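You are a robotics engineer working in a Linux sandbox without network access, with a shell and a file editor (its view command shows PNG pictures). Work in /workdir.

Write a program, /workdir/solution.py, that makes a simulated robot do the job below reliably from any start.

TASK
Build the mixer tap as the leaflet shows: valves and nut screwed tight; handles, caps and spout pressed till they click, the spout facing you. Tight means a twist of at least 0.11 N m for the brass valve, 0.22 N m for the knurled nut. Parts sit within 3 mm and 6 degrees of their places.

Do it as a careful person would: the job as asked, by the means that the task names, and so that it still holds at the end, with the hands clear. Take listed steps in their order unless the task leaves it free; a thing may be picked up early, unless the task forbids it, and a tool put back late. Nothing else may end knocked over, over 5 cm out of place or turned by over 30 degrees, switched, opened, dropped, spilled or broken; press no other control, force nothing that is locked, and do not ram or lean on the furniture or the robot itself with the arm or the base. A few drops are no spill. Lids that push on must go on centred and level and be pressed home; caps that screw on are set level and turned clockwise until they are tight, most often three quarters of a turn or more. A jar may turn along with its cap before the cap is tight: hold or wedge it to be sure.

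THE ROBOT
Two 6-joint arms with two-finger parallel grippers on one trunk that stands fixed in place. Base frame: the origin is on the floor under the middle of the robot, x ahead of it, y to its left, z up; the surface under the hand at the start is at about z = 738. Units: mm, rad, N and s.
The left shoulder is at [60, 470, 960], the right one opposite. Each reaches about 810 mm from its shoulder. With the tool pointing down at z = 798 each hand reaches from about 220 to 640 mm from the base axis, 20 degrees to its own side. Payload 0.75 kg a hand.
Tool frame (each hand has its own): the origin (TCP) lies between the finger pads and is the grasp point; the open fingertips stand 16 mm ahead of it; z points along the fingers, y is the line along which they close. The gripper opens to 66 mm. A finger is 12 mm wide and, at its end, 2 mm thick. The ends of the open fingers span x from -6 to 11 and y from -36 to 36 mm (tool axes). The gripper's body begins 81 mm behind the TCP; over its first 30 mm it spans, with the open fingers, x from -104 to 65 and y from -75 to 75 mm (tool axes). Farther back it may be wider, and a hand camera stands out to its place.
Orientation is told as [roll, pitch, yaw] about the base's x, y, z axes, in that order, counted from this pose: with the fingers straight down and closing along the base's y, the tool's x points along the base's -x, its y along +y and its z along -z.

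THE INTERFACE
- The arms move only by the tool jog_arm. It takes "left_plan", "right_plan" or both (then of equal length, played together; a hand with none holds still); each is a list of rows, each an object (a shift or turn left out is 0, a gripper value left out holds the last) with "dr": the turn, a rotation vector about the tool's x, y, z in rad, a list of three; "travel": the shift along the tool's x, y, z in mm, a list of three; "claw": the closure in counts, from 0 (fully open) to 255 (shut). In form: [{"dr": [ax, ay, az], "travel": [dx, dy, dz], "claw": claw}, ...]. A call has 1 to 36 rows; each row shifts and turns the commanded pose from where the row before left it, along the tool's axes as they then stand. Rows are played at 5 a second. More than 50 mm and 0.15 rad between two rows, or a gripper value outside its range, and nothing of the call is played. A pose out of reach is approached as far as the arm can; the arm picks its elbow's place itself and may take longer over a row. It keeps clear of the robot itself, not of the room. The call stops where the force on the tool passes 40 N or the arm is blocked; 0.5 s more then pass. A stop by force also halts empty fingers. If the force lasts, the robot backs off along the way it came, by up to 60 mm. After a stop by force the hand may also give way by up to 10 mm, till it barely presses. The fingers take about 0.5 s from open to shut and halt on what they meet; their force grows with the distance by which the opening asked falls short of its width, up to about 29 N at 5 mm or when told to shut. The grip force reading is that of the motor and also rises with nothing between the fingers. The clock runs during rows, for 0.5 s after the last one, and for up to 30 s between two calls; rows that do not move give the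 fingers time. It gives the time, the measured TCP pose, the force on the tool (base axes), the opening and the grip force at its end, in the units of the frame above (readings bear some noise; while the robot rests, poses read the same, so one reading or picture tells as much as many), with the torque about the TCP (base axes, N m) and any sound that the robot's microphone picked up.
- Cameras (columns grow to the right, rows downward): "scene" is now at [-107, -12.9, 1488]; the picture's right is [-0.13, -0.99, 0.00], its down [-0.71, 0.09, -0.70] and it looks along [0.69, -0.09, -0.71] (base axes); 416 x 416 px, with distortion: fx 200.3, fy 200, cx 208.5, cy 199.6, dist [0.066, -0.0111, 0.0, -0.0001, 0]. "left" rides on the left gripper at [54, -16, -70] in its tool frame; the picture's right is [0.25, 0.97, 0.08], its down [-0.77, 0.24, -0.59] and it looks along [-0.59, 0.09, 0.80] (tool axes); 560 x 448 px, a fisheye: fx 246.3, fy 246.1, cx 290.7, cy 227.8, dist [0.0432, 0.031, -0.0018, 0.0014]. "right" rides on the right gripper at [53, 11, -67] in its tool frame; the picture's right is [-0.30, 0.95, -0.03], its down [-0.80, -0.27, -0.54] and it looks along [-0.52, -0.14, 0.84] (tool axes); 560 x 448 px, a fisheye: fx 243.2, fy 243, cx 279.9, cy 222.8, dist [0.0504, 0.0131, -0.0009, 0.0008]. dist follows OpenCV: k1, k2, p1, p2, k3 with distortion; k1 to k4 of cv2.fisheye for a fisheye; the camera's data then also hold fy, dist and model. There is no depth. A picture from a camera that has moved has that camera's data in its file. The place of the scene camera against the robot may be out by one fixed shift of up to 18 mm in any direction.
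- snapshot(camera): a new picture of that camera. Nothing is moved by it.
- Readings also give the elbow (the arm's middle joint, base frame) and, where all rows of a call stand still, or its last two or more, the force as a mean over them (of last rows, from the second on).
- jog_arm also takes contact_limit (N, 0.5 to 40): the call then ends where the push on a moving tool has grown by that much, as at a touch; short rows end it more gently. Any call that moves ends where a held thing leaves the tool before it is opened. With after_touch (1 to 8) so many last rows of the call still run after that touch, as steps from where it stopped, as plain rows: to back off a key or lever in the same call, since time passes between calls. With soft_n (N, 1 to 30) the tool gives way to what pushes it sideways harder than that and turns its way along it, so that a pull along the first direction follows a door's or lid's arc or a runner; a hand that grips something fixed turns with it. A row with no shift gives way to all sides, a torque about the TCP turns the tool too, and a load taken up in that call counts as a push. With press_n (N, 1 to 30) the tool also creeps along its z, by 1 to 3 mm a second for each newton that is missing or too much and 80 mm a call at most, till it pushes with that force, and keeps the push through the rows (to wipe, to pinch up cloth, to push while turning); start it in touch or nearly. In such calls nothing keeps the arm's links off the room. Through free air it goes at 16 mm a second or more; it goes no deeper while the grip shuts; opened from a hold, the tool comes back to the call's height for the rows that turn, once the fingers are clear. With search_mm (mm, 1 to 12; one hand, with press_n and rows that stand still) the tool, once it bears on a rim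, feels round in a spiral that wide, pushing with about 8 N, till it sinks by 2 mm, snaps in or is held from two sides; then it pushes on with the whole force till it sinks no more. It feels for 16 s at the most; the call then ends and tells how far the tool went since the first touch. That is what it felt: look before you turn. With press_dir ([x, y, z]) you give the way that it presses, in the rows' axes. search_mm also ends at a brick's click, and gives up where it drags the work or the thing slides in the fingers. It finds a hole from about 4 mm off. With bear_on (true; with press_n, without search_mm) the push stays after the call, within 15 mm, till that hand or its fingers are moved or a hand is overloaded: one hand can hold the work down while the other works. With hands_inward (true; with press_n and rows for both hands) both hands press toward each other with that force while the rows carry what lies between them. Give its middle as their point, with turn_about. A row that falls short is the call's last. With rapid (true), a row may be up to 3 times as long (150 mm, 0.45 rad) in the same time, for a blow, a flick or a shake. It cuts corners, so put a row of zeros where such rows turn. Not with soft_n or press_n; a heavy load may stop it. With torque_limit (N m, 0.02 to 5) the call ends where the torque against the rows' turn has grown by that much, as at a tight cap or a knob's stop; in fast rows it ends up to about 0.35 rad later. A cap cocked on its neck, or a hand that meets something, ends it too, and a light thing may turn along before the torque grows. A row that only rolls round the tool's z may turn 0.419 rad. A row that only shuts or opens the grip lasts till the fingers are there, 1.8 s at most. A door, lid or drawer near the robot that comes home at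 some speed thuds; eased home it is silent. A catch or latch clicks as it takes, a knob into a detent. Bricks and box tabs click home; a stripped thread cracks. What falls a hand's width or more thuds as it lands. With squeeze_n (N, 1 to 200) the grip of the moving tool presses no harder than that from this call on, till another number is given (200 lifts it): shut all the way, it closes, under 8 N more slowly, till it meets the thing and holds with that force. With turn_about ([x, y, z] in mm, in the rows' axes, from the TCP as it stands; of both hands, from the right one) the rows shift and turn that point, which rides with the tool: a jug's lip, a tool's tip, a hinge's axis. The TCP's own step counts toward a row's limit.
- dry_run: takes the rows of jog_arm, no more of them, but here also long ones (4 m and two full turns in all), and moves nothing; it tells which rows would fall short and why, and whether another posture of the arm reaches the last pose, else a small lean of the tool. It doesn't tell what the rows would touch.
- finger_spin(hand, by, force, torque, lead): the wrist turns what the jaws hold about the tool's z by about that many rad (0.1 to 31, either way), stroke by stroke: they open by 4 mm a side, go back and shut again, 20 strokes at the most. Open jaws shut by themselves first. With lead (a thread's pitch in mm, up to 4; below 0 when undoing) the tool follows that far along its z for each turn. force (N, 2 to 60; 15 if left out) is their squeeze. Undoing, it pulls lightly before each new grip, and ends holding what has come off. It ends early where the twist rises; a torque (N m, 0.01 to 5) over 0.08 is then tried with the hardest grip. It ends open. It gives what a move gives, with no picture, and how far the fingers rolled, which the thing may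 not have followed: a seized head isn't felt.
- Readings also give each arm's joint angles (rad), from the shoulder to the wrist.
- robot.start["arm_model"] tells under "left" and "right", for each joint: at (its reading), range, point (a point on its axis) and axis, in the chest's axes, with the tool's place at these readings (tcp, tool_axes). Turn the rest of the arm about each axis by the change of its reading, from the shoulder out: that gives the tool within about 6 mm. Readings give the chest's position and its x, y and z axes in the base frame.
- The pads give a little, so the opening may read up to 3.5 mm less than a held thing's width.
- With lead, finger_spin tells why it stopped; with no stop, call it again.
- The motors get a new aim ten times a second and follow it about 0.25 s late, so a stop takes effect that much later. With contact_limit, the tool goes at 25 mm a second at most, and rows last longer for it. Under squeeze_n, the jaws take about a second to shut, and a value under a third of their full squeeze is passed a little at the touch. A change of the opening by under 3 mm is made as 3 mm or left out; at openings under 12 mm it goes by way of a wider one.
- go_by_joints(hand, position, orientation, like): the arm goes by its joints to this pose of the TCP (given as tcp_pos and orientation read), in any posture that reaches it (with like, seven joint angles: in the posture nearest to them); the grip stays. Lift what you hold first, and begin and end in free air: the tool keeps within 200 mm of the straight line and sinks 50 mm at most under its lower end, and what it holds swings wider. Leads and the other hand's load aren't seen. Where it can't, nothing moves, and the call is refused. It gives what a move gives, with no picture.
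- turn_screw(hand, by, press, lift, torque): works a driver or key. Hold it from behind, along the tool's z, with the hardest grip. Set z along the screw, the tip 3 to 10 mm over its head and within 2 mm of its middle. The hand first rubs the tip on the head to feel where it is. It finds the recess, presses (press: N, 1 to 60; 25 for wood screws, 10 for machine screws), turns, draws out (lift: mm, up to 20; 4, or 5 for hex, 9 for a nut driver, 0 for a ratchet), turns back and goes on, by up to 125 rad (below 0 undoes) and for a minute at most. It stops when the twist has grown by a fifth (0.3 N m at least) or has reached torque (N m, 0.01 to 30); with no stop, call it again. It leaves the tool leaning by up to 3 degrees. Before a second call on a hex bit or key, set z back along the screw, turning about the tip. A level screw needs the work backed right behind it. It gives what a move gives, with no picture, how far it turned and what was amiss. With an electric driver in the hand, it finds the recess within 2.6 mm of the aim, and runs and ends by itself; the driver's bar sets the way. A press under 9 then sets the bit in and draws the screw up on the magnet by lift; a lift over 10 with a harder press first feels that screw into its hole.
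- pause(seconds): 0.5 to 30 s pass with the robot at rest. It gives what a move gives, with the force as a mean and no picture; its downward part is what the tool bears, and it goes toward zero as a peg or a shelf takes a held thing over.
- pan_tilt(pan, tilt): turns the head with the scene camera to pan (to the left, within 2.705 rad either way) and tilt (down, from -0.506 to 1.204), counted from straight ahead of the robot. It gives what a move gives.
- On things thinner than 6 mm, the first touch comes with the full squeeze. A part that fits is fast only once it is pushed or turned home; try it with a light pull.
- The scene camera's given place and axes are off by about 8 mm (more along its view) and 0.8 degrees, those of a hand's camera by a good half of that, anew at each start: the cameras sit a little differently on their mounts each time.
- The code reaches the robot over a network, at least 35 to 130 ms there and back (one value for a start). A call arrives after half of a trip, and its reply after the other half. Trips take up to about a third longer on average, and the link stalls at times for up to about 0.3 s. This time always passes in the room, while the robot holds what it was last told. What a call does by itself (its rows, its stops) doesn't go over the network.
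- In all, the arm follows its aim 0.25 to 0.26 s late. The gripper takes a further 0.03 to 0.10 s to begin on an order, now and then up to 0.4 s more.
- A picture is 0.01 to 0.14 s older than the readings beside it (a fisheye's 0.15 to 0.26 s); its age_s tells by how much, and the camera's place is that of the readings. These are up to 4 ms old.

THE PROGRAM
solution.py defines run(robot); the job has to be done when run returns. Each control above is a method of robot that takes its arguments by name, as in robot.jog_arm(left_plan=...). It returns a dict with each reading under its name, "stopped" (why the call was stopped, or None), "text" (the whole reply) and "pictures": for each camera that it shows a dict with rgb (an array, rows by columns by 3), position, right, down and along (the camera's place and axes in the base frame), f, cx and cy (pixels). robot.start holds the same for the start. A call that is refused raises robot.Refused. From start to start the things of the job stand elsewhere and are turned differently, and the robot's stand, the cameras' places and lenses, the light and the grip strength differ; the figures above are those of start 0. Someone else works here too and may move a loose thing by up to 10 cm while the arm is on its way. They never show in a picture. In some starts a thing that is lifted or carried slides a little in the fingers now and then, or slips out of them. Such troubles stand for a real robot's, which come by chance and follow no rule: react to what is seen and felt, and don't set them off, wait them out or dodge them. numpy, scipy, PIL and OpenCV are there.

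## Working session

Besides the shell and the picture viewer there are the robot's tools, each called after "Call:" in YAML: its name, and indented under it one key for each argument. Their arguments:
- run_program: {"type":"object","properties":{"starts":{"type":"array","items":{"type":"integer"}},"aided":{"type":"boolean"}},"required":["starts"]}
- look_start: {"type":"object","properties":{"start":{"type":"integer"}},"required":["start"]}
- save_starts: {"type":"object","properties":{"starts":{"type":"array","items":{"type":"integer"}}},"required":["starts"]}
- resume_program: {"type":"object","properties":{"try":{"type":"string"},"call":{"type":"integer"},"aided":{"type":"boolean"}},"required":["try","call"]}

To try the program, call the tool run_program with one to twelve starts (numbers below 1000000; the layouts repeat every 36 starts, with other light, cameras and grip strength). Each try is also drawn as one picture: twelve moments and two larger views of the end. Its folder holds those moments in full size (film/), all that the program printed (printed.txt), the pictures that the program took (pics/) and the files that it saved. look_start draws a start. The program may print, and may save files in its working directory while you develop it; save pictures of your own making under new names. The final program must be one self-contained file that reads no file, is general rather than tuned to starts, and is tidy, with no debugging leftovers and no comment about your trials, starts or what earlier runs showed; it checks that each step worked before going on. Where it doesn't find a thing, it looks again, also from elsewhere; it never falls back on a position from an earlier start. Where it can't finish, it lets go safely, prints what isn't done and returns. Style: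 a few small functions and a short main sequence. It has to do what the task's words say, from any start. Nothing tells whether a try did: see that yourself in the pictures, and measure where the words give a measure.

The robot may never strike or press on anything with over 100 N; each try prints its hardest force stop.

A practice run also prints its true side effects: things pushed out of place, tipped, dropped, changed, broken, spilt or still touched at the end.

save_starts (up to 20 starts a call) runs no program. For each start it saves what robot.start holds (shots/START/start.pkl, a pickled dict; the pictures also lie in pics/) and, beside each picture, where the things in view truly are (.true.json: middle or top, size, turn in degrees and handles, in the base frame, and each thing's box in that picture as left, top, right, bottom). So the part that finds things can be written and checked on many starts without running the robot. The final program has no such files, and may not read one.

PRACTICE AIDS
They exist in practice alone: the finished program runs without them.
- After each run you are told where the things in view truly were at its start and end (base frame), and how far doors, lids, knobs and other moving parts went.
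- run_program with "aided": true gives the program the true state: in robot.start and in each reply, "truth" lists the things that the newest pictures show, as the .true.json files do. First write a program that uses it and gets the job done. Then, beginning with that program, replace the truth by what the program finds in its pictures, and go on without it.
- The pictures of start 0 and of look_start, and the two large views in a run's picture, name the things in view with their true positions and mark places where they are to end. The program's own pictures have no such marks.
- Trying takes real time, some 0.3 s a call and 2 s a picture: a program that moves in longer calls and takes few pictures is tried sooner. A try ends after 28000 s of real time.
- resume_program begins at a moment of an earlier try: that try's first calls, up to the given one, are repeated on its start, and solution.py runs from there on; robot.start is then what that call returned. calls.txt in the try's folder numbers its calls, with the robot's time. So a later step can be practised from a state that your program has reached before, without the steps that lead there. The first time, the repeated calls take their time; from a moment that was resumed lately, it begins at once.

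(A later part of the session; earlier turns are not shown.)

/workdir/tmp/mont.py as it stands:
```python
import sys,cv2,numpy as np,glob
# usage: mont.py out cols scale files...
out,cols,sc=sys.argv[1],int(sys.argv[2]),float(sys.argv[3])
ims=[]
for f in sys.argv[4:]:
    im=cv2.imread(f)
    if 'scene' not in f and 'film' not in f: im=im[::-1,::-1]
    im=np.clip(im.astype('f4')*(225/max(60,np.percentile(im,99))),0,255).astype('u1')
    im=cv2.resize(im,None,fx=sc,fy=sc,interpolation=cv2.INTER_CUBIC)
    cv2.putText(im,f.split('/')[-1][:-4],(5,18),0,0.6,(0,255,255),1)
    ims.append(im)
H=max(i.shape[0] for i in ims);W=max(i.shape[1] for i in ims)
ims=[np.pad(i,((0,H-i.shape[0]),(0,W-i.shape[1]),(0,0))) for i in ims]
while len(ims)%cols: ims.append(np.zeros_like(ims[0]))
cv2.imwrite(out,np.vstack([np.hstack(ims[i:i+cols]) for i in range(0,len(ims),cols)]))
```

Call:
run_program:
  starts: [226,227,228,230,232,234,220,222]

```text
start 226: the program ran to its end; ended at 3603 s after 1616 calls; force stops 0; side effects: tap board was pushed out of place; picture: runs/051_start226/film.png
truly, at the start (base frame, mm): tap body middle [441.0, -176.0, 783.0], turned -172.0 degrees; trim ring middle [345.0, 72.0, 755.0], turned -87.0 degrees; valve cover middle [355.0, -46.0, 757.0], turned 154.0 degrees; trim ring middle [366.0, -282.0, 755.0], turned -87.0 degrees; valve cover middle [512.0, -299.0, 757.0], turned 29.0 degrees; nylon bush middle [305.0, 205.0, 757.0], turned 25.0 degrees; brass valve middle [482.0, 24.0, 754.0], turned 177.0 degrees; cross handle middle [390.0, 212.0, 755.0], turned -70.0 degrees; red cap middle [340.0, 147.0, 758.0], turned -87.0 degrees; brass valve middle [564.0, -61.0, 754.0], turned -150.0 degrees; cross handle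 middle [584.0, -382.0, 755.0], turned 154.0 degrees; blue cap middle [371.0, -357.0, 758.0], turned -87.0 degrees; knurled nut middle [506.0, 248.0, 755.0], turned 72.0 degrees; curved spout middle [435.0, -424.0, 831.0], turned -86.0 degrees; tap parts board middle [444.0, -100.0, 752.0], turned -87.0 degrees
truly, at the end (base frame, mm): tap body middle [286.0, -123.0, 778.0], turned -67.0 degrees; trim ring middle [256.0, 161.0, 755.0], turned -63.0 degrees; valve cover middle [616.0, -114.0, 757.0], turned 144.0 degrees; trim ring middle [419.0, -155.0, 755.0], turned -63.0 degrees; valve cover middle [559.0, -111.0, 757.0], turned 53.0 degrees; nylon bush middle [161.0, 268.0, 757.0], turned 49.0 degrees; brass valve middle [401.0, 171.0, 754.0], turned -158.0 degrees; cross handle middle [238.0, 307.0, 755.0], turned -47.0 degrees; red cap middle [220.0, 223.0, 761.0], turned -51.0 degrees; brass valve middle [509.0, 128.0, 754.0], turned -126.0 degrees; cross handle middle [659.0, -156.0, 755.0], turned 178.0 degrees; blue cap middle [453.0, -223.0, 758.0], turned -66.0 degrees; knurled nut middle [328.0, 388.0, 755.0], turned 96.0 degrees; curved spout middle [544.0, -206.0, 831.0], turned -126.0 degrees; blue tray middle [441.0, 641.0, 752.0], turned -94.0 degrees
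Trouble: the board is not where it was.
Trouble: the board and the body are not in sight.
Trouble: the board is not where it was.
Trouble: the board and the body are not in sight.
Trouble: the board is not where it was.
Trouble: the board and the body are not in sight.
Trouble: the board is not where it was.
Trouble: the board and the body are not in sight.
Trouble: the board is not where it was.
Trouble: the board and the body are not in sight.
Trouble: the board is not where it was.
Trouble: the board and the body are not in sight.
Trouble: the board is not where it was.
Trouble: the board and the body are not in sight.
Not done: the body does not face the robot.
Trouble: the ring is not where it was.
Trouble: the board and the body are not in sight.
Trouble: the ring is not where it was.
Trouble: the board and the body are not in sight.
Trouble: the ring is not where it was.
Trouble: the board and the body are not in sight.
Trouble: the ring is not where it was.
Trouble: the board and the body are not in sight.
Trouble: the ring is not where it was.
Trouble: the board and the body are not in sight.
Trouble: the ring is not where it was.
Trouble: the board and the body are not in sight.
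Trouble: the ring is not where it was.
Trouble: the board and the body are not in sight.
Trouble: the board is not where it was.
Trouble: the board and the body are not in sight.
Trouble: the board is not where it was.
Trouble: the board and the body are not in sight.
Trouble: the board is not where it was.
Trouble: the board and the body are not in sight.
Trouble: the board is not where it was.
Trouble: the board and the body are not in sight.
Trouble: the board is not where it was.
Trouble: the board and the body are not in sight.
Trouble: the board is not where it was.
Trouble: the board and the body are not in sight.
Trouble: the board is not where it was.
Trouble: the board and the body are not in sight.
Not done: the board is not back in its place.
Not mounted: ring, ring, valve, valve, cover, cover, bush, nut, handle, handle, cap, cap, spout

start 227: the program ran to its end; ended at 2216 s after 1111 calls; force stops 0; side effects: none; picture: runs/051_start227/film.png
truly, at the start (base frame, mm): tap body middle [478.0, -148.0, 800.0], turned -9.0 degrees; trim ring middle [401.0, 78.0, 772.0], turned -85.0 degrees; valve cover middle [634.0, -81.0, 773.0], turned -48.0 degrees; trim ring middle [430.0, -274.0, 772.0], turned -85.0 degrees; valve cover middle [571.0, -275.0, 773.0], turned 42.0 degrees; nylon bush middle [423.0, 305.0, 762.0], turned -8.0 degrees; brass valve middle [361.0, 28.0, 771.0], turned 173.0 degrees; cross handle middle [562.0, 255.0, 772.0], turned 20.0 degrees; red cap middle [395.0, 152.0, 774.0], turned -85.0 degrees; brass valve middle [498.0, 19.0, 771.0], turned 173.0 degrees; cross handle middle [633.0, -289.0, 772.0], turned -48.0 degrees; blue cap middle [436.0, -349.0, 774.0], turned -85.0 degrees; knurled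 nut middle [408.0, 226.0, 772.0], turned -89.0 degrees; curved spout middle [501.0, -413.0, 848.0], turned -85.0 degrees; tap parts board middle [504.0, -91.0, 769.0], turned -85.0 degrees
truly, at the end (base frame, mm): tap body middle [456.0, -106.0, 800.0], turned -90.0 degrees; trim ring middle [457.0, -32.0, 812.0], turned -84.0 degrees; valve cover middle [457.0, -181.0, 829.0], turned -68.0 degrees; trim ring middle [457.0, -181.0, 812.0], turned -89.0 degrees; valve cover middle [457.0, -31.0, 829.0], turned 71.0 degrees; cross handle middle [456.0, -32.0, 854.0], turned -1.0 degrees; red cap middle [456.0, -32.0, 869.0], turned -52.0 degrees; cross handle middle [456.0, -181.0, 854.0], turned -1.0 degrees; knurled nut middle [456.0, -106.0, 839.0], turned -52.0 degrees; curved spout middle [413.0, -107.0, 911.0], turned -89.0 degrees; blue tray middle [545.0, 642.0, 769.0], turned -94.0 degrees
Trouble: the valve is not where it was.
Trouble: the arm was stopped (stopped in row 7 (left hand): the held thing left the tool; the commanded pose is now the measured one).
Trouble: the spout is not home.

start 228: the program ran to its end; ended at 1782 s after 893 calls; force stops 0; side effects: none; picture: runs/051_start228/film.png
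truly, at the start (base frame, mm): tap body middle [405.0, -39.0, 794.0], turned -121.0 degrees; trim ring middle [399.0, 133.0, 766.0], turned -94.0 degrees; valve cover middle [590.0, -26.0, 767.0], turned -43.0 degrees; trim ring middle [376.0, -218.0, 766.0], turned -94.0 degrees; valve cover middle [499.0, -276.0, 767.0], turned 30.0 degrees; nylon bush middle [543.0, 200.0, 767.0], turned 100.0 degrees; brass valve middle [550.0, -108.0, 764.0], turned -4.0 degrees; cross handle middle [483.0, 289.0, 766.0], turned -33.0 degrees; red cap middle [404.0, 207.0, 768.0], turned -94.0 degrees; brass valve middle [403.0, -256.0, 764.0], turned 150.0 degrees; cross handle middle [542.0, -360.0, 766.0], turned 7.0 degrees; blue cap middle [371.0, -291.0, 768.0], turned -94.0 degrees; knurled nut middle [552.0, 301.0, 766.0], turned 85.0 degrees; curved spout middle [425.0, -365.0, 841.0], turned -94.0 degrees; tap parts board middle [475.0, -48.0, 763.0], turned -94.0 degrees
truly, at the end (base frame, mm): tap body middle [413.0, -44.0, 794.0], turned -89.0 degrees; trim ring middle [412.0, 31.0, 806.0], turned -102.0 degrees; valve cover middle [413.0, 31.0, 823.0], turned -26.0 degrees; trim ring middle [414.0, -117.0, 806.0], turned -87.0 degrees; valve cover middle [414.0, -118.0, 823.0], turned 62.0 degrees; cross handle middle [412.0, 30.0, 848.0], turned -91.0 degrees; red cap middle [412.0, 30.0, 862.0], turned -141.0 degrees; cross handle middle [414.0, -118.0, 848.0], turned -1.0 degrees; blue cap middle [414.0, -118.0, 862.0], turned -122.0 degrees; knurled nut middle [413.0, -44.0, 832.0], turned -150.0 degrees; curved spout middle [369.0, -44.0, 904.0], turned -90.0 degrees
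Trouble: the arm was stopped (stopped in row 4 (left hand): the held thing left the tool; the commanded pose is now the measured one).
Trouble: the handle is not where it was.

start 230: the program ran to its end; ended at 1520 s after 767 calls; force stops 0; side effects: none; picture: runs/051_start230/film.png
truly, at the start (base frame, mm): tap body middle [498.0, 9.0, 793.0], turned 6.0 degrees; trim ring middle [363.0, 208.0, 764.0], turned -90.0 degrees; valve cover middle [456.0, 381.0, 766.0], turned 172.0 degrees; trim ring middle [363.0, -155.0, 764.0], turned -90.0 degrees; valve cover middle [569.0, 367.0, 766.0], turned 52.0 degrees; nylon bush middle [424.0, 295.0, 766.0], turned -40.0 degrees; brass valve middle [588.0, 159.0, 763.0], turned 85.0 degrees; cross handle middle [568.0, 210.0, 764.0], turned -122.0 degrees; red cap middle [363.0, 285.0, 766.0], turned -90.0 degrees; brass valve middle [421.0, -206.0, 763.0], turned -162.0 degrees; cross handle middle [558.0, -224.0, 764.0], turned -16.0 degrees; blue cap middle [363.0, -231.0, 766.0], turned -90.0 degrees; knurled nut middle [319.0, -79.0, 764.0], turned 160.0 degrees; curved spout middle [424.0, -303.0, 842.0], turned -90.0 degrees; tap parts board middle [454.0, 27.0, 761.0], turned -90.0 degrees; tap leaflet middle [760.0, -70.0, 873.0], turned -91.0 degrees
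truly, at the end (base frame, mm): tap body middle [493.0, 3.0, 793.0], turned -88.0 degrees; trim ring middle [491.0, 79.0, 805.0], turned -89.0 degrees; valve cover middle [496.0, -74.0, 823.0], turned 121.0 degrees; trim ring middle [495.0, -74.0, 805.0], turned -60.0 degrees; valve cover middle [490.0, 79.0, 823.0], turned 17.0 degrees; cross handle middle [490.0, 79.0, 849.0], turned -178.0 degrees; red cap middle [490.0, 79.0, 864.0], turned -108.0 degrees; cross handle middle [495.0, -73.0, 849.0], turned -88.0 degrees; knurled nut middle [493.0, 3.0, 833.0], turned 100.0 degrees; curved spout middle [448.0, 1.0, 907.0], turned -88.0 degrees

start 232: the program ran to its end; ended at 1938 s after 930 calls; force stops 1, the hardest at 41 N; side effects: none; picture: runs/051_start232/film.png
truly, at the start (base frame, mm): tap body middle [401.0, -129.0, 790.0], turned 180.0 degrees; trim ring middle [349.0, 47.0, 761.0], turned -96.0 degrees; valve cover middle [468.0, -20.0, 762.0], turned 19.0 degrees; trim ring middle [308.0, -320.0, 761.0], turned -96.0 degrees; valve cover middle [402.0, -260.0, 762.0], turned -173.0 degrees; nylon bush middle [543.0, 275.0, 751.0], turned -36.0 degrees; brass valve middle [549.0, -49.0, 759.0], turned 91.0 degrees; cross handle middle [485.0, 140.0, 761.0], turned -167.0 degrees; red cap middle [357.0, 125.0, 763.0], turned 94.0 degrees; brass valve middle [519.0, -411.0, 759.0], turned -16.0 degrees; cross handle middle [466.0, -447.0, 761.0], turned -131.0 degrees; blue cap middle [300.0, -398.0, 763.0], turned -96.0 degrees; knurled nut middle [443.0, 255.0, 749.0], turned 32.0 degrees; curved spout middle [354.0, -477.0, 840.0], turned -96.0 degrees; tap parts board middle [420.0, -147.0, 757.0], turned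 -96.0 degrees
truly, at the end (base frame, mm): tap body middle [406.0, -150.0, 790.0], turned -91.0 degrees; trim ring middle [407.0, -72.0, 803.0], turned -99.0 degrees; valve cover middle [407.0, -71.0, 821.0], turned 16.0 degrees; trim ring middle [405.0, -228.0, 803.0], turned -103.0 degrees; valve cover middle [405.0, -227.0, 821.0], turned 178.0 degrees; cross handle middle [407.0, -72.0, 847.0], turned -179.0 degrees; red cap middle [407.0, -72.0, 862.0], turned 35.0 degrees; cross handle middle [405.0, -228.0, 847.0], turned -2.0 degrees; blue cap middle [405.0, -228.0, 862.0], turned 159.0 degrees; knurled nut middle [406.0, -150.0, 831.0], turned -154.0 degrees; curved spout middle [360.0, -151.0, 907.0], turned -88.0 degrees; blue tray middle [549.0, 613.0, 758.0], turned -102.0 degrees

start 234: the program ran to its end; ended at 1678 s after 767 calls; force stops 1, the hardest at 48 N; side effects: none; picture: runs/051_start234/film.png
truly, at the start (base frame, mm): tap body middle [435.0, -191.0, 800.0], turned -97.0 degrees; trim ring middle [349.0, 13.0, 771.0], turned -90.0 degrees; valve cover middle [482.0, 60.0, 772.0], turned 92.0 degrees; trim ring middle [347.0, -354.0, 771.0], turned -90.0 degrees; valve cover middle [539.0, -514.0, 772.0], turned 73.0 degrees; nylon bush middle [484.0, 204.0, 772.0], turned 111.0 degrees; brass valve middle [544.0, -142.0, 769.0], turned 57.0 degrees; cross handle middle [316.0, 167.0, 771.0], turned -173.0 degrees; red cap middle [349.0, 90.0, 773.0], turned -90.0 degrees; brass valve middle [319.0, -299.0, 769.0], turned 139.0 degrees; cross handle middle [474.0, -398.0, 771.0], turned -160.0 degrees; blue cap middle [346.0, -431.0, 773.0], turned -90.0 degrees; knurled nut middle [393.0,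 242.0, 759.0], turned 47.0 degrees; curved spout middle [408.0, -504.0, 849.0], turned -90.0 degrees; tap parts board middle [440.0, -171.0, 767.0], turned -90.0 degrees
truly, at the end (base frame, mm): tap body middle [433.0, -189.0, 800.0], turned -96.0 degrees; trim ring middle [443.0, -113.0, 812.0], turned -94.0 degrees; valve cover middle [443.0, -113.0, 830.0], turned 75.0 degrees; trim ring middle [425.0, -265.0, 812.0], turned -88.0 degrees; valve cover middle [425.0, -267.0, 830.0], turned -178.0 degrees; cross handle middle [442.0, -112.0, 856.0], turned 174.0 degrees; red cap middle [442.0, -112.0, 871.0], turned -93.0 degrees; cross handle middle [425.0, -266.0, 856.0], turned 174.0 degrees; knurled nut middle [433.0, -189.0, 840.0], turned 133.0 degrees; curved spout middle [388.0, -183.0, 916.0], turned -97.0 degrees; blue tray middle [519.0, 598.0, 766.0], turned -67.0 degrees; tap parts board middle [438.0, -169.0, 767.0], turned -90.0 degrees

start 220: the program ran to its end; ended at 1747 s after 840 calls; force stops 0; side effects: none; picture: runs/051_start220/film.png
truly, at the start (base frame, mm): tap body middle [463.0, -117.0, 783.0], turned -84.0 degrees; trim ring middle [342.0, 53.0, 754.0], turned -84.0 degrees; valve cover middle [509.0, 43.0, 755.0], turned -26.0 degrees; trim ring middle [378.0, -308.0, 754.0], turned -84.0 degrees; valve cover middle [588.0, -85.0, 755.0], turned 112.0 degrees; nylon bush middle [333.0, 198.0, 755.0], turned -64.0 degrees; brass valve middle [339.0, -13.0, 753.0], turned 20.0 degrees; cross handle middle [456.0, 293.0, 743.0], turned 2.0 degrees; red cap middle [335.0, 129.0, 756.0], turned -84.0 degrees; brass valve middle [333.0, -93.0, 753.0], turned 57.0 degrees; cross handle middle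 [584.0, -147.0, 754.0], turned -118.0 degrees; blue cap middle [385.0, -384.0, 756.0], turned -84.0 degrees; knurled nut middle [363.0, 242.0, 754.0], turned 170.0 degrees; curved spout middle [453.0, -449.0, 832.0], turned -84.0 degrees; tap parts board middle [450.0, -119.0, 751.0], turned -84.0 degrees
truly, at the end (base frame, mm): tap body middle [458.0, -124.0, 783.0], turned -84.0 degrees; trim ring middle [451.0, -48.0, 795.0], turned -85.0 degrees; valve cover middle [465.0, -201.0, 813.0], turned 159.0 degrees; trim ring middle [466.0, -200.0, 795.0], turned -68.0 degrees; valve cover middle [450.0, -47.0, 813.0], turned 121.0 degrees; cross handle middle [465.0, -200.0, 838.0], turned 5.0 degrees; red cap middle [450.0, -48.0, 853.0], turned -106.0 degrees; cross handle middle [450.0, -48.0, 838.0], turned -85.0 degrees; blue cap middle [465.0, -200.0, 853.0], turned -123.0 degrees; knurled nut middle [458.0, -124.0, 822.0], turned 18.0 degrees; curved spout middle [413.0, -129.0, 897.0], turned -84.0 degrees; blue tray middle [460.0, 650.0, 752.0], turned -76.0 degrees
Trouble: the arm was stopped (stopped in row 1 (right hand): the held thing left the tool; the commanded pose is now the measured one).

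start 222: the program ran to its end; ended at 1654 s after 821 calls; force stops 1, the hardest at 42 N; side effects: none; picture: runs/051_start222/film.png
truly, at the start (base frame, mm): tap body middle [397.0, -80.0, 781.0], turned 107.0 degrees; trim ring middle [355.0, 91.0, 753.0], turned -89.0 degrees; valve cover middle [546.0, 95.0, 755.0], turned 25.0 degrees; trim ring middle [364.0, -265.0, 753.0], turned -89.0 degrees; valve cover middle [432.0, -310.0, 755.0], turned -133.0 degrees; nylon bush middle [357.0, 202.0, 755.0], turned -51.0 degrees; brass valve middle [413.0, 134.0, 752.0], turned 141.0 degrees; cross handle middle [516.0, 295.0, 744.0], turned 148.0 degrees; red cap middle [353.0, 166.0, 755.0], turned -89.0 degrees; brass valve middle [584.0, -386.0, 752.0], turned 2.0 degrees; cross handle middle [486.0, 146.0, 753.0], turned -117.0 degrees; blue cap middle [366.0, -339.0, 755.0], turned -89.0 degrees; knurled nut middle [570.0, -296.0, 753.0], turned -60.0 degrees; curved spout middle [428.0, -408.0, 829.0], turned -88.0 degrees; tap parts board middle [448.0, -85.0, 750.0], turned -89.0 degrees; tap leaflet middle [755.0, 48.0, 863.0], turned -95.0 degrees
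truly, at the end (base frame, mm): tap body middle [395.0, -85.0, 781.0], turned -89.0 degrees; trim ring middle [394.0, -10.0, 793.0], turned -103.0 degrees; valve cover middle [395.0, -10.0, 811.0], turned 8.0 degrees; trim ring middle [396.0, -159.0, 793.0], turned -75.0 degrees; valve cover middle [396.0, -159.0, 811.0], turned -125.0 degrees; cross handle middle [396.0, -160.0, 836.0], turned 1.0 degrees; cross handle middle [394.0, -10.0, 836.0], turned -90.0 degrees; blue cap middle [396.0, -160.0, 850.0], turned -127.0 degrees; knurled nut middle [395.0, -85.0, 820.0], turned 116.0 degrees; curved spout middle [351.0, -85.0, 893.0], turned -90.0 degrees; blue tray middle [525.0, 704.0, 750.0], turned -84.0 degrees
```

View /workdir/runs/051_start226/film.png

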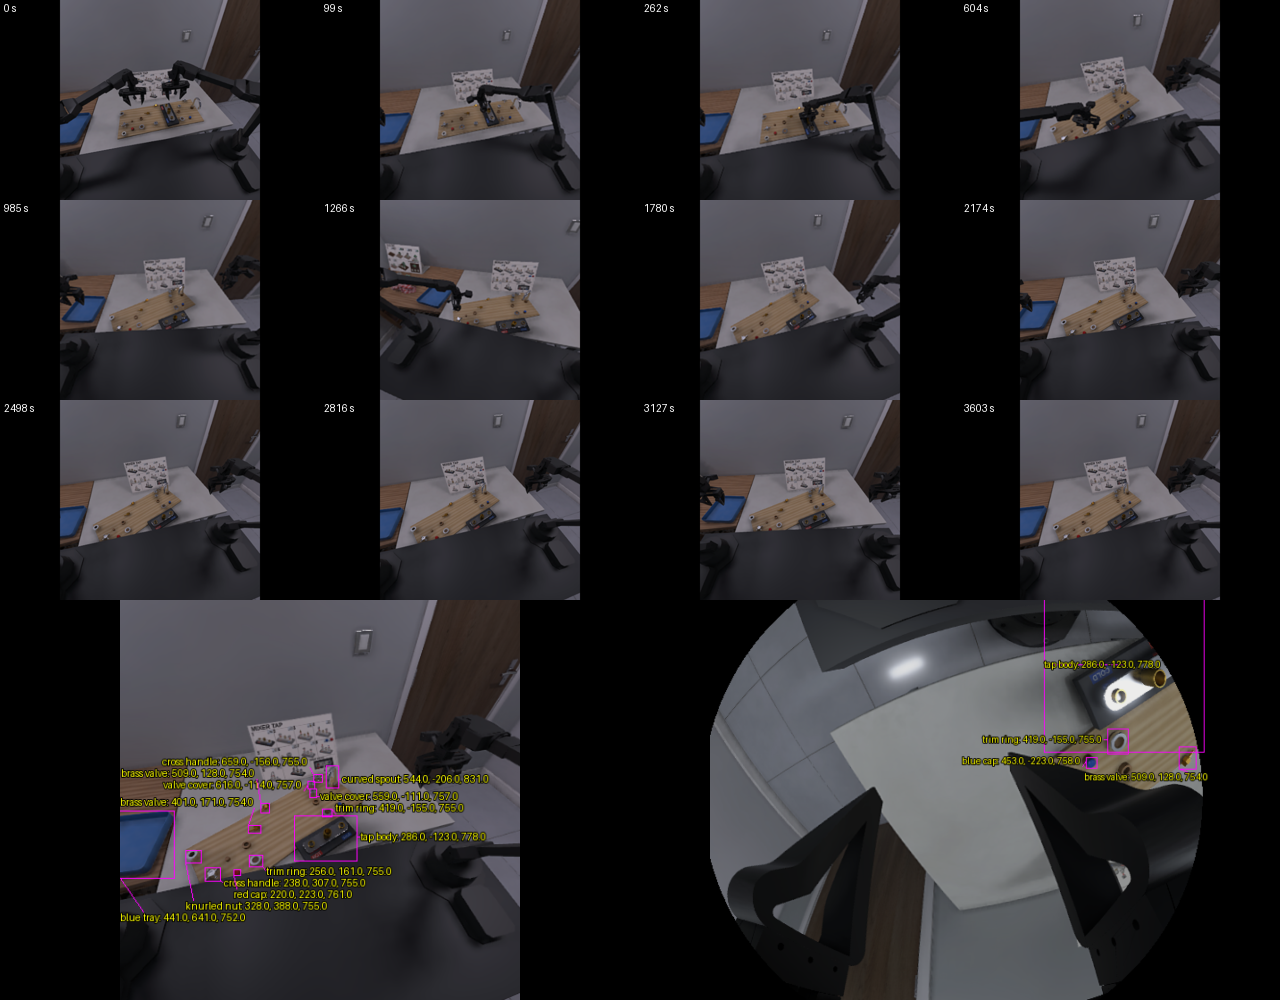

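```bash
cd /workdir; ls runs/051_start226; cat dev/pl.py; echo ----; cat dev/mont.py; echo ----; cat dev/mont2.py; echo ---; cat dev/replay.py; echo ---; sed -n 60,150p runs/051_start226/calls.txt | cut -c1-170
```

```text
calls.txt
film
film.png
pics
printed.txt
solution.py
"""list pictures of an unlogged run with the tool's place: python pl.py run from to"""
from det import *
w=pickle.load(open('/workdir/tmp/w169.pkl','rb'));run='/workdir/runs/'+sys.argv[1];out=[]
for f in sorted(glob.glob(f'{run}/pics/*_*t.json'),key=lambda f:int(f.split('/')[-1].split('_')[0])):
    n=int(f.split('/')[-1].split('_')[0])
    if int(sys.argv[2])<=n<=int(sys.argv[3]):
        p=json.load(open(f));a=w.arms['right' in f];T=pose([*turn_of(np.transpose([p["right"],p["down"],p["along"]])),*p['position']])@inv(a.nominal)
        out.append(f'{n}{a.side[0]}({T[0,3]:.0f},{T[1,3]:.0f},{T[2,3]:.0f})')
print(' '.join(out))
----
import sys,cv2,numpy as np,glob
run,out=sys.argv[1],sys.argv[2];ims=[]
for n in sys.argv[3:]:
    f=glob.glob(f'/workdir/runs/{run}/pics/{int(n):03d}_*.png')[0];im=cv2.imread(f);im=cv2.resize(im,(560,448))
    im=(255*(im/255.)**0.65).astype('u1');cv2.putText(im,f.split('/')[-1],(5,20),0,0.6,(0,255,255),2);ims.append(im)
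c=3
while len(ims)%c: ims.append(0*ims[0])
cv2.imwrite(out,np.vstack([np.hstack(ims[i:i+c]) for i in range(0,len(ims),c)]))
----
"""python mont2.py out run:n ... ; centre crops"""
import sys,cv2,numpy as np,glob
ims=[]
for a in sys.argv[2:]:
    if ':' in a: run,a=a.split(':')
    f=glob.glob(f'/workdir/runs/{run}/pics/{int(a):03d}_*.png')[0];im=cv2.resize(cv2.imread(f)[60:300,160:400],(400,400),interpolation=cv2.INTER_CUBIC)
    im=(255*(im/255.)**0.7).astype('u1');cv2.putText(im,run[-3:]+' '+f.split('/')[-1][:-4],(5,20),0,0.6,(0,255,255),2);ims.append(im)
c=4
while len(ims)%c: ims.append(0*ims[0])
cv2.imwrite(sys.argv[1],np.vstack([np.hstack(ims[i:i+c]) for i in range(0,len(ims),c)]))
---
"""replay the first survey of a run without logging: python replay.py run start"""
from det import *
import tap
run,k=sys.argv[1],sys.argv[1].split('start')[1]
def load(f):
    p=json.load(open(f[:-3]+'json'));p['rgb']=cv2.imread(f)[...,::-1].copy();return p
F=sorted(glob.glob(f'{run}/pics/*.png'),key=lambda f:int(f.split('/')[-1].split('_')[0]));F=[f for f in F if '/000_' not in f]
class R:
    start=pickle.load(open(f'/workdir/shots/{k}/start.pkl','rb'));Refused=KeyError
    def snapshot(s,camera):
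        f=F.pop(0);assert camera in f,(camera,f);p=load(f)
        for a in w.arms:
            if a.side==camera: a.angles=a.inverse(View(p).frame@inv(a.nominal))
        return {"pictures":{camera:p},"text":""}
w=World(R())
for a in w.arms: a.nominal=a.mount
Arm.jog=lambda *a,**k:None;Arm.anchor=lambda a:None;Arm.open=lambda a,x=66:setattr(a,'width',x);Arm.follow=lambda a,path,push=None:setattr(a,'angles',path[-1]-a.bias)
fp=tap.find_parts
def find(w,V):
    r=w.robot;w.robot=None
    for a in w.arms: a.robot=None
    f=open(f"/workdir/tmp/replay{k}.pkl","wb");pickle.dump((0,w,[(v.lens,v.frame,v.cover) for v in V],None,None),f);f.close()
    __import__("os")._exit(0)
tap.find_parts=find
prepare(w)
---
60 87.0 s snapshot
61 90.6 s jog_arm
62 90.7 s snapshot
63 95.3 s jog_arm
64 95.4 s snapshot
65 99.2 s jog_arm
66 99.3 s snapshot
67 101.4 s jog_arm
68 101.4 s snapshot
69 103.6 s jog_arm
70 103.6 s snapshot
71 107.2 s jog_arm
72 107.2 s snapshot
73 109.8 s jog_arm
74 109.8 s snapshot
75 141.0 s jog_arm
76 145.6 s jog_arm
77 149.0 s jog_arm
78 149.0 s snapshot
79 152.8 s jog_arm
80 156.2 s jog_arm
81 159.4 s jog_arm
82 161.5 s jog_arm
83 163.3 s jog_arm
84 168.3 s jog_arm
85 168.4 s snapshot
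86 172.1 s jog_arm
87 174.2 s jog_arm
88 175.4 s jog_arm
89 176.5 s jog_arm
90 181.7 s jog_arm
91 182.5 s jog_arm
92 183.2 s jog_arm
93 184.3 s jog_arm
94 187.3 s jog_arm
95 188.1 s go_by_joints
96 189.2 s jog_arm
97 191.0 s jog_arm
98 193.9 s jog_arm
99 194.7 s go_by_joints
100 195.8 s jog_arm
101 195.9 s snapshot
102 196.4 s snapshot
103 200.1 s jog_arm
104 203.7 s jog_arm
105 207.6 s jog_arm
106 207.6 s snapshot
107 210.9 s jog_arm
108 210.9 s snapshot
109 214.3 s jog_arm
110 217.2 s jog_arm
111 220.2 s jog_arm
112 222.3 s jog_arm
113 223.5 s jog_arm
114 225.8 s jog_arm
115 230.9 s jog_arm
116 231.0 s snapshot
117 234.6 s jog_arm
118 235.9 s jog_arm
119 237.3 s jog_arm
120 238.0 s jog_arm
121 240.1 s jog_arm
122 242.1 s jog_arm
123 244.0 s jog_arm
124 247.4 s jog_arm
125 247.5 s snapshot
126 251.1 s jog_arm
127 253.3 s jog_arm
128 254.4 s jog_arm
129 255.8 s jog_arm
130 257.3 s jog_arm
131 258.9 s jog_arm
132 260.4 s jog_arm
133 261.9 s jog_arm
134 263.5 s jog_arm
135 265.0 s jog_arm
136 266.6 s jog_arm
137 268.1 s jog_arm
138 269.7 s jog_arm
139 271.2 s jog_arm
140 272.9 s jog_arm
141 274.1 s jog_arm
142 274.8 s jog_arm
143 275.8 s jog_arm
144 278.7 s jog_arm
145 279.5 s go_by_joints
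146 280.4 s jog_arm
147 280.5 s snapshot
148 281.8 s jog_arm
149 282.6 s go_by_joints
150 283.3 s jog_arm
```

```bash
cd /workdir && export OMP_NUM_THREADS=1 && python dev/pl.py 051_start226 75 300; sed -n 150,300p runs/051_start226/calls.txt | awk '{printf "%s:%s:%s ", $1,$2,substr($4,1,3)}'; ls runs/051_start226/pics | grep scene | grep png | tr '\n' ' '; ls runs/051_start226/film
```

```text
76r(591,-411,890) 78r(577,-192,887) 81r(380,-109,890) 83r(390,-227,890) 85r(396,-349,919) 88r(403,-467,990) 90r(412,-585,891) 96l(354,137,836) 105r(451,-263,835) 123l(318,97,832) 124r(420,-303,837) 129r(311,-72,821) 131r(313,-74,787) 140r(533,-355,803) 151r(408,-200,859) 175r(328,-155,863) 187l(423,-3,892) 189l(299,-38,893) 191l(297,122,891) 193l(296,297,891) 196l(358,311,891) 198l(498,274,893) 200l(572,228,893) 202l(523,60,885) 204l(377,-66,890) 206l(396,22,888) 209l(393,145,888) 211l(394,266,889) 213l(389,388,893) 216r(461,-220,891) 218r(288,-199,890) 221r(257,-373,891) 223r(295,-530,892) 225r(337,-555,922) 227r(474,-505,922) 229r(526,-462,893) 232r(515,-250,894) 234r(312,-165,891) 236r(322,-285,894) 238r(330,-409,991) 240r(343,-524,921) 243r(349,-651,890) 252l(364,14,838) 264l(344,-65,890) 266l(184,-93,888) 268l(178,34,890) 270l(173,199,892) 272l(227,203,890) 274l(363,169,890) 276l(453,158,892) 278l(449,-33,889) 281l(279,-136,888) 283l(294,-83,892) 285l(293,39,891) 287l(286,163,891) 289l(276,284,891) 292r(371,-193,890) 295r(198,-188,893) 297r(211,-344,892) 299r(223,-511,892)
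150:283.3:jog 151:284.2:jog 152:286.2:jog 153:286.9:go_ 154:287.9:jog 155:293.3:jog 156:294.2:jog 157:298.4:jog 158:298.4:sna 159:300.8:jog 160:300.9:sna 161:304.0:jog 162:304.1:sna 163:306.5:jog 164:306.5:sna 165:310.7:jog 166:310.8:sna 167:313.1:jog 168:313.1:sna 169:318.1:jog 170:318.1:sna 171:320.7:jog 172:320.7:sna 173:324.3:jog 174:324.3:sna 175:326.5:jog 176:326.6:sna 177:329.1:jog 178:329.2:sna 179:331.7:jog 180:331.7:sna 181:333.9:jog 182:333.9:sna 183:338.5:jog 184:341.7:jog 185:341.7:sna 186:344.8:jog 187:344.8:sna 188:348.1:jog 189:348.2:sna 190:351.9:jog 191:351.9:sna 192:358.0:jog 193:358.0:sna 194:360.3:jog 195:360.4:sna 196:364.6:jog 197:364.6:sna 198:367.3:jog 199:367.3:sna 200:372.8:jog 201:372.9:sna 202:376.0:jog 203:376.0:sna 204:379.7:jog 205:379.7:sna 206:383.9:jog 207:384.0:sna 208:387.5:jog 209:387.5:sna 210:405.6:jog 211:413.1:jog 212:414.0:jog 213:415.3:pan 214:415.3:sna 215:418.1:jog 216:422.4:jog 217:422.4:sna 218:424.0:jog 219:425.1:jog 220:427.3:jog 221:428.0:go_ 222:428.8:jog 223:429.5:go_ 224:430.5:jog 225:434.7:jog 226:435.8:jog 227:440.5:jog 228:440.5:sna 229:443.7:jog 230:443.8:sna 231:446.9:jog 232:446.9:sna 233:449.9:jog 234:450.0:sna 235:453.6:jog 236:453.7:sna 237:455.8:jog 238:455.9:sna 239:460.6:jog 240:460.7:sna 241:463.3:jog 242:463.3:sna 243:467.6:jog 244:467.7:sna 245:471.4:jog 246:471.5:sna 247:476.3:jog 248:476.3:sna 249:480.0:jog 250:480.1:sna 251:483.2:jog 252:483.3:sna 253:488.6:jog 254:492.0:jog 255:492.0:sna 256:495.6:jog 257:495.6:sna 258:498.7:jog 259:498.8:sna 260:503.6:jog 261:503.6:sna 262:512.4:jog 263:512.4:sna 264:515.9:jog 265:516.0:sna 266:522.1:jog 267:522.1:sna 268:525.0:jog 269:525.1:sna 270:529.3:jog 271:529.4:sna 272:532.7:jog 273:532.7:sna 274:536.0:jog 275:536.0:sna 276:540.4:jog 277:540.4:sna 278:544.2:jog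 279:544.3:sna 280:565.6:jog 281:571.0:jog 282:572.0:jog 283:573.3:pan 284:573.3:sna 285:576.3:jog 286:580.5:jog 287:580.5:sna 288:581.8:jog 289:582.9:jog 290:584.9:jog 291:585.6:go_ 292:586.4:jog 293:587.1:go_ 294:588.0:jog 295:592.2:jog 296:593.2:jog 297:597.4:jog 298:597.5:sna 299:600.6:jog 300:600.6:sna 000_scene.png 024_scene.png 1044_scene.png 1115_scene.png 1186_scene.png 1257_scene.png 1328_scene.png 1399_scene.png 1469_scene.png 1539_scene.png 1609_scene.png 1679_scene.png 249_scene.png 324_scene.png 398_scene.png 471_scene.png 544_scene.png 616_scene.png 688_scene.png 760_scene.png 831_scene.png 902_scene.png 973_scene.png 00_0s.png
01_99s.png
02_262s.png
03_604s.png
04_985s.png
05_1266s.png
06_1780s.png
07_2174s.png
08_2498s.png
09_2816s.png
10_3127s.png
11_3603s.png
```

```bash
cd /workdir && python dev/mont.py 051_start226 tmp/m.png 123 124 129 140 151 175 && python - <<'E'
import cv2,numpy as np
r='/workdir/runs/051_start226/'
ims=[cv2.imread(r+f) for f in ('pics/024_scene.png','film/02_262s.png','pics/249_scene.png','pics/324_scene.png')]
print([i.shape for i in ims])
out=[]
for i in ims:
    i=cv2.resize(i,(416,416))[150:330,50:350];i=cv2.resize(i,None,fx=2.8,fy=2.8,interpolation=cv2.INTER_CUBIC);out.append((255*(i/255.)**.65).astype('u1'))
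cv2.imwrite('/workdir/tmp/s.png',np.vstack([np.hstack(out[:2]),np.hstack(out[2:])]))
E
```

```text
[(416, 416, 3), (400, 640, 3), (416, 416, 3), (416, 416, 3)]
```

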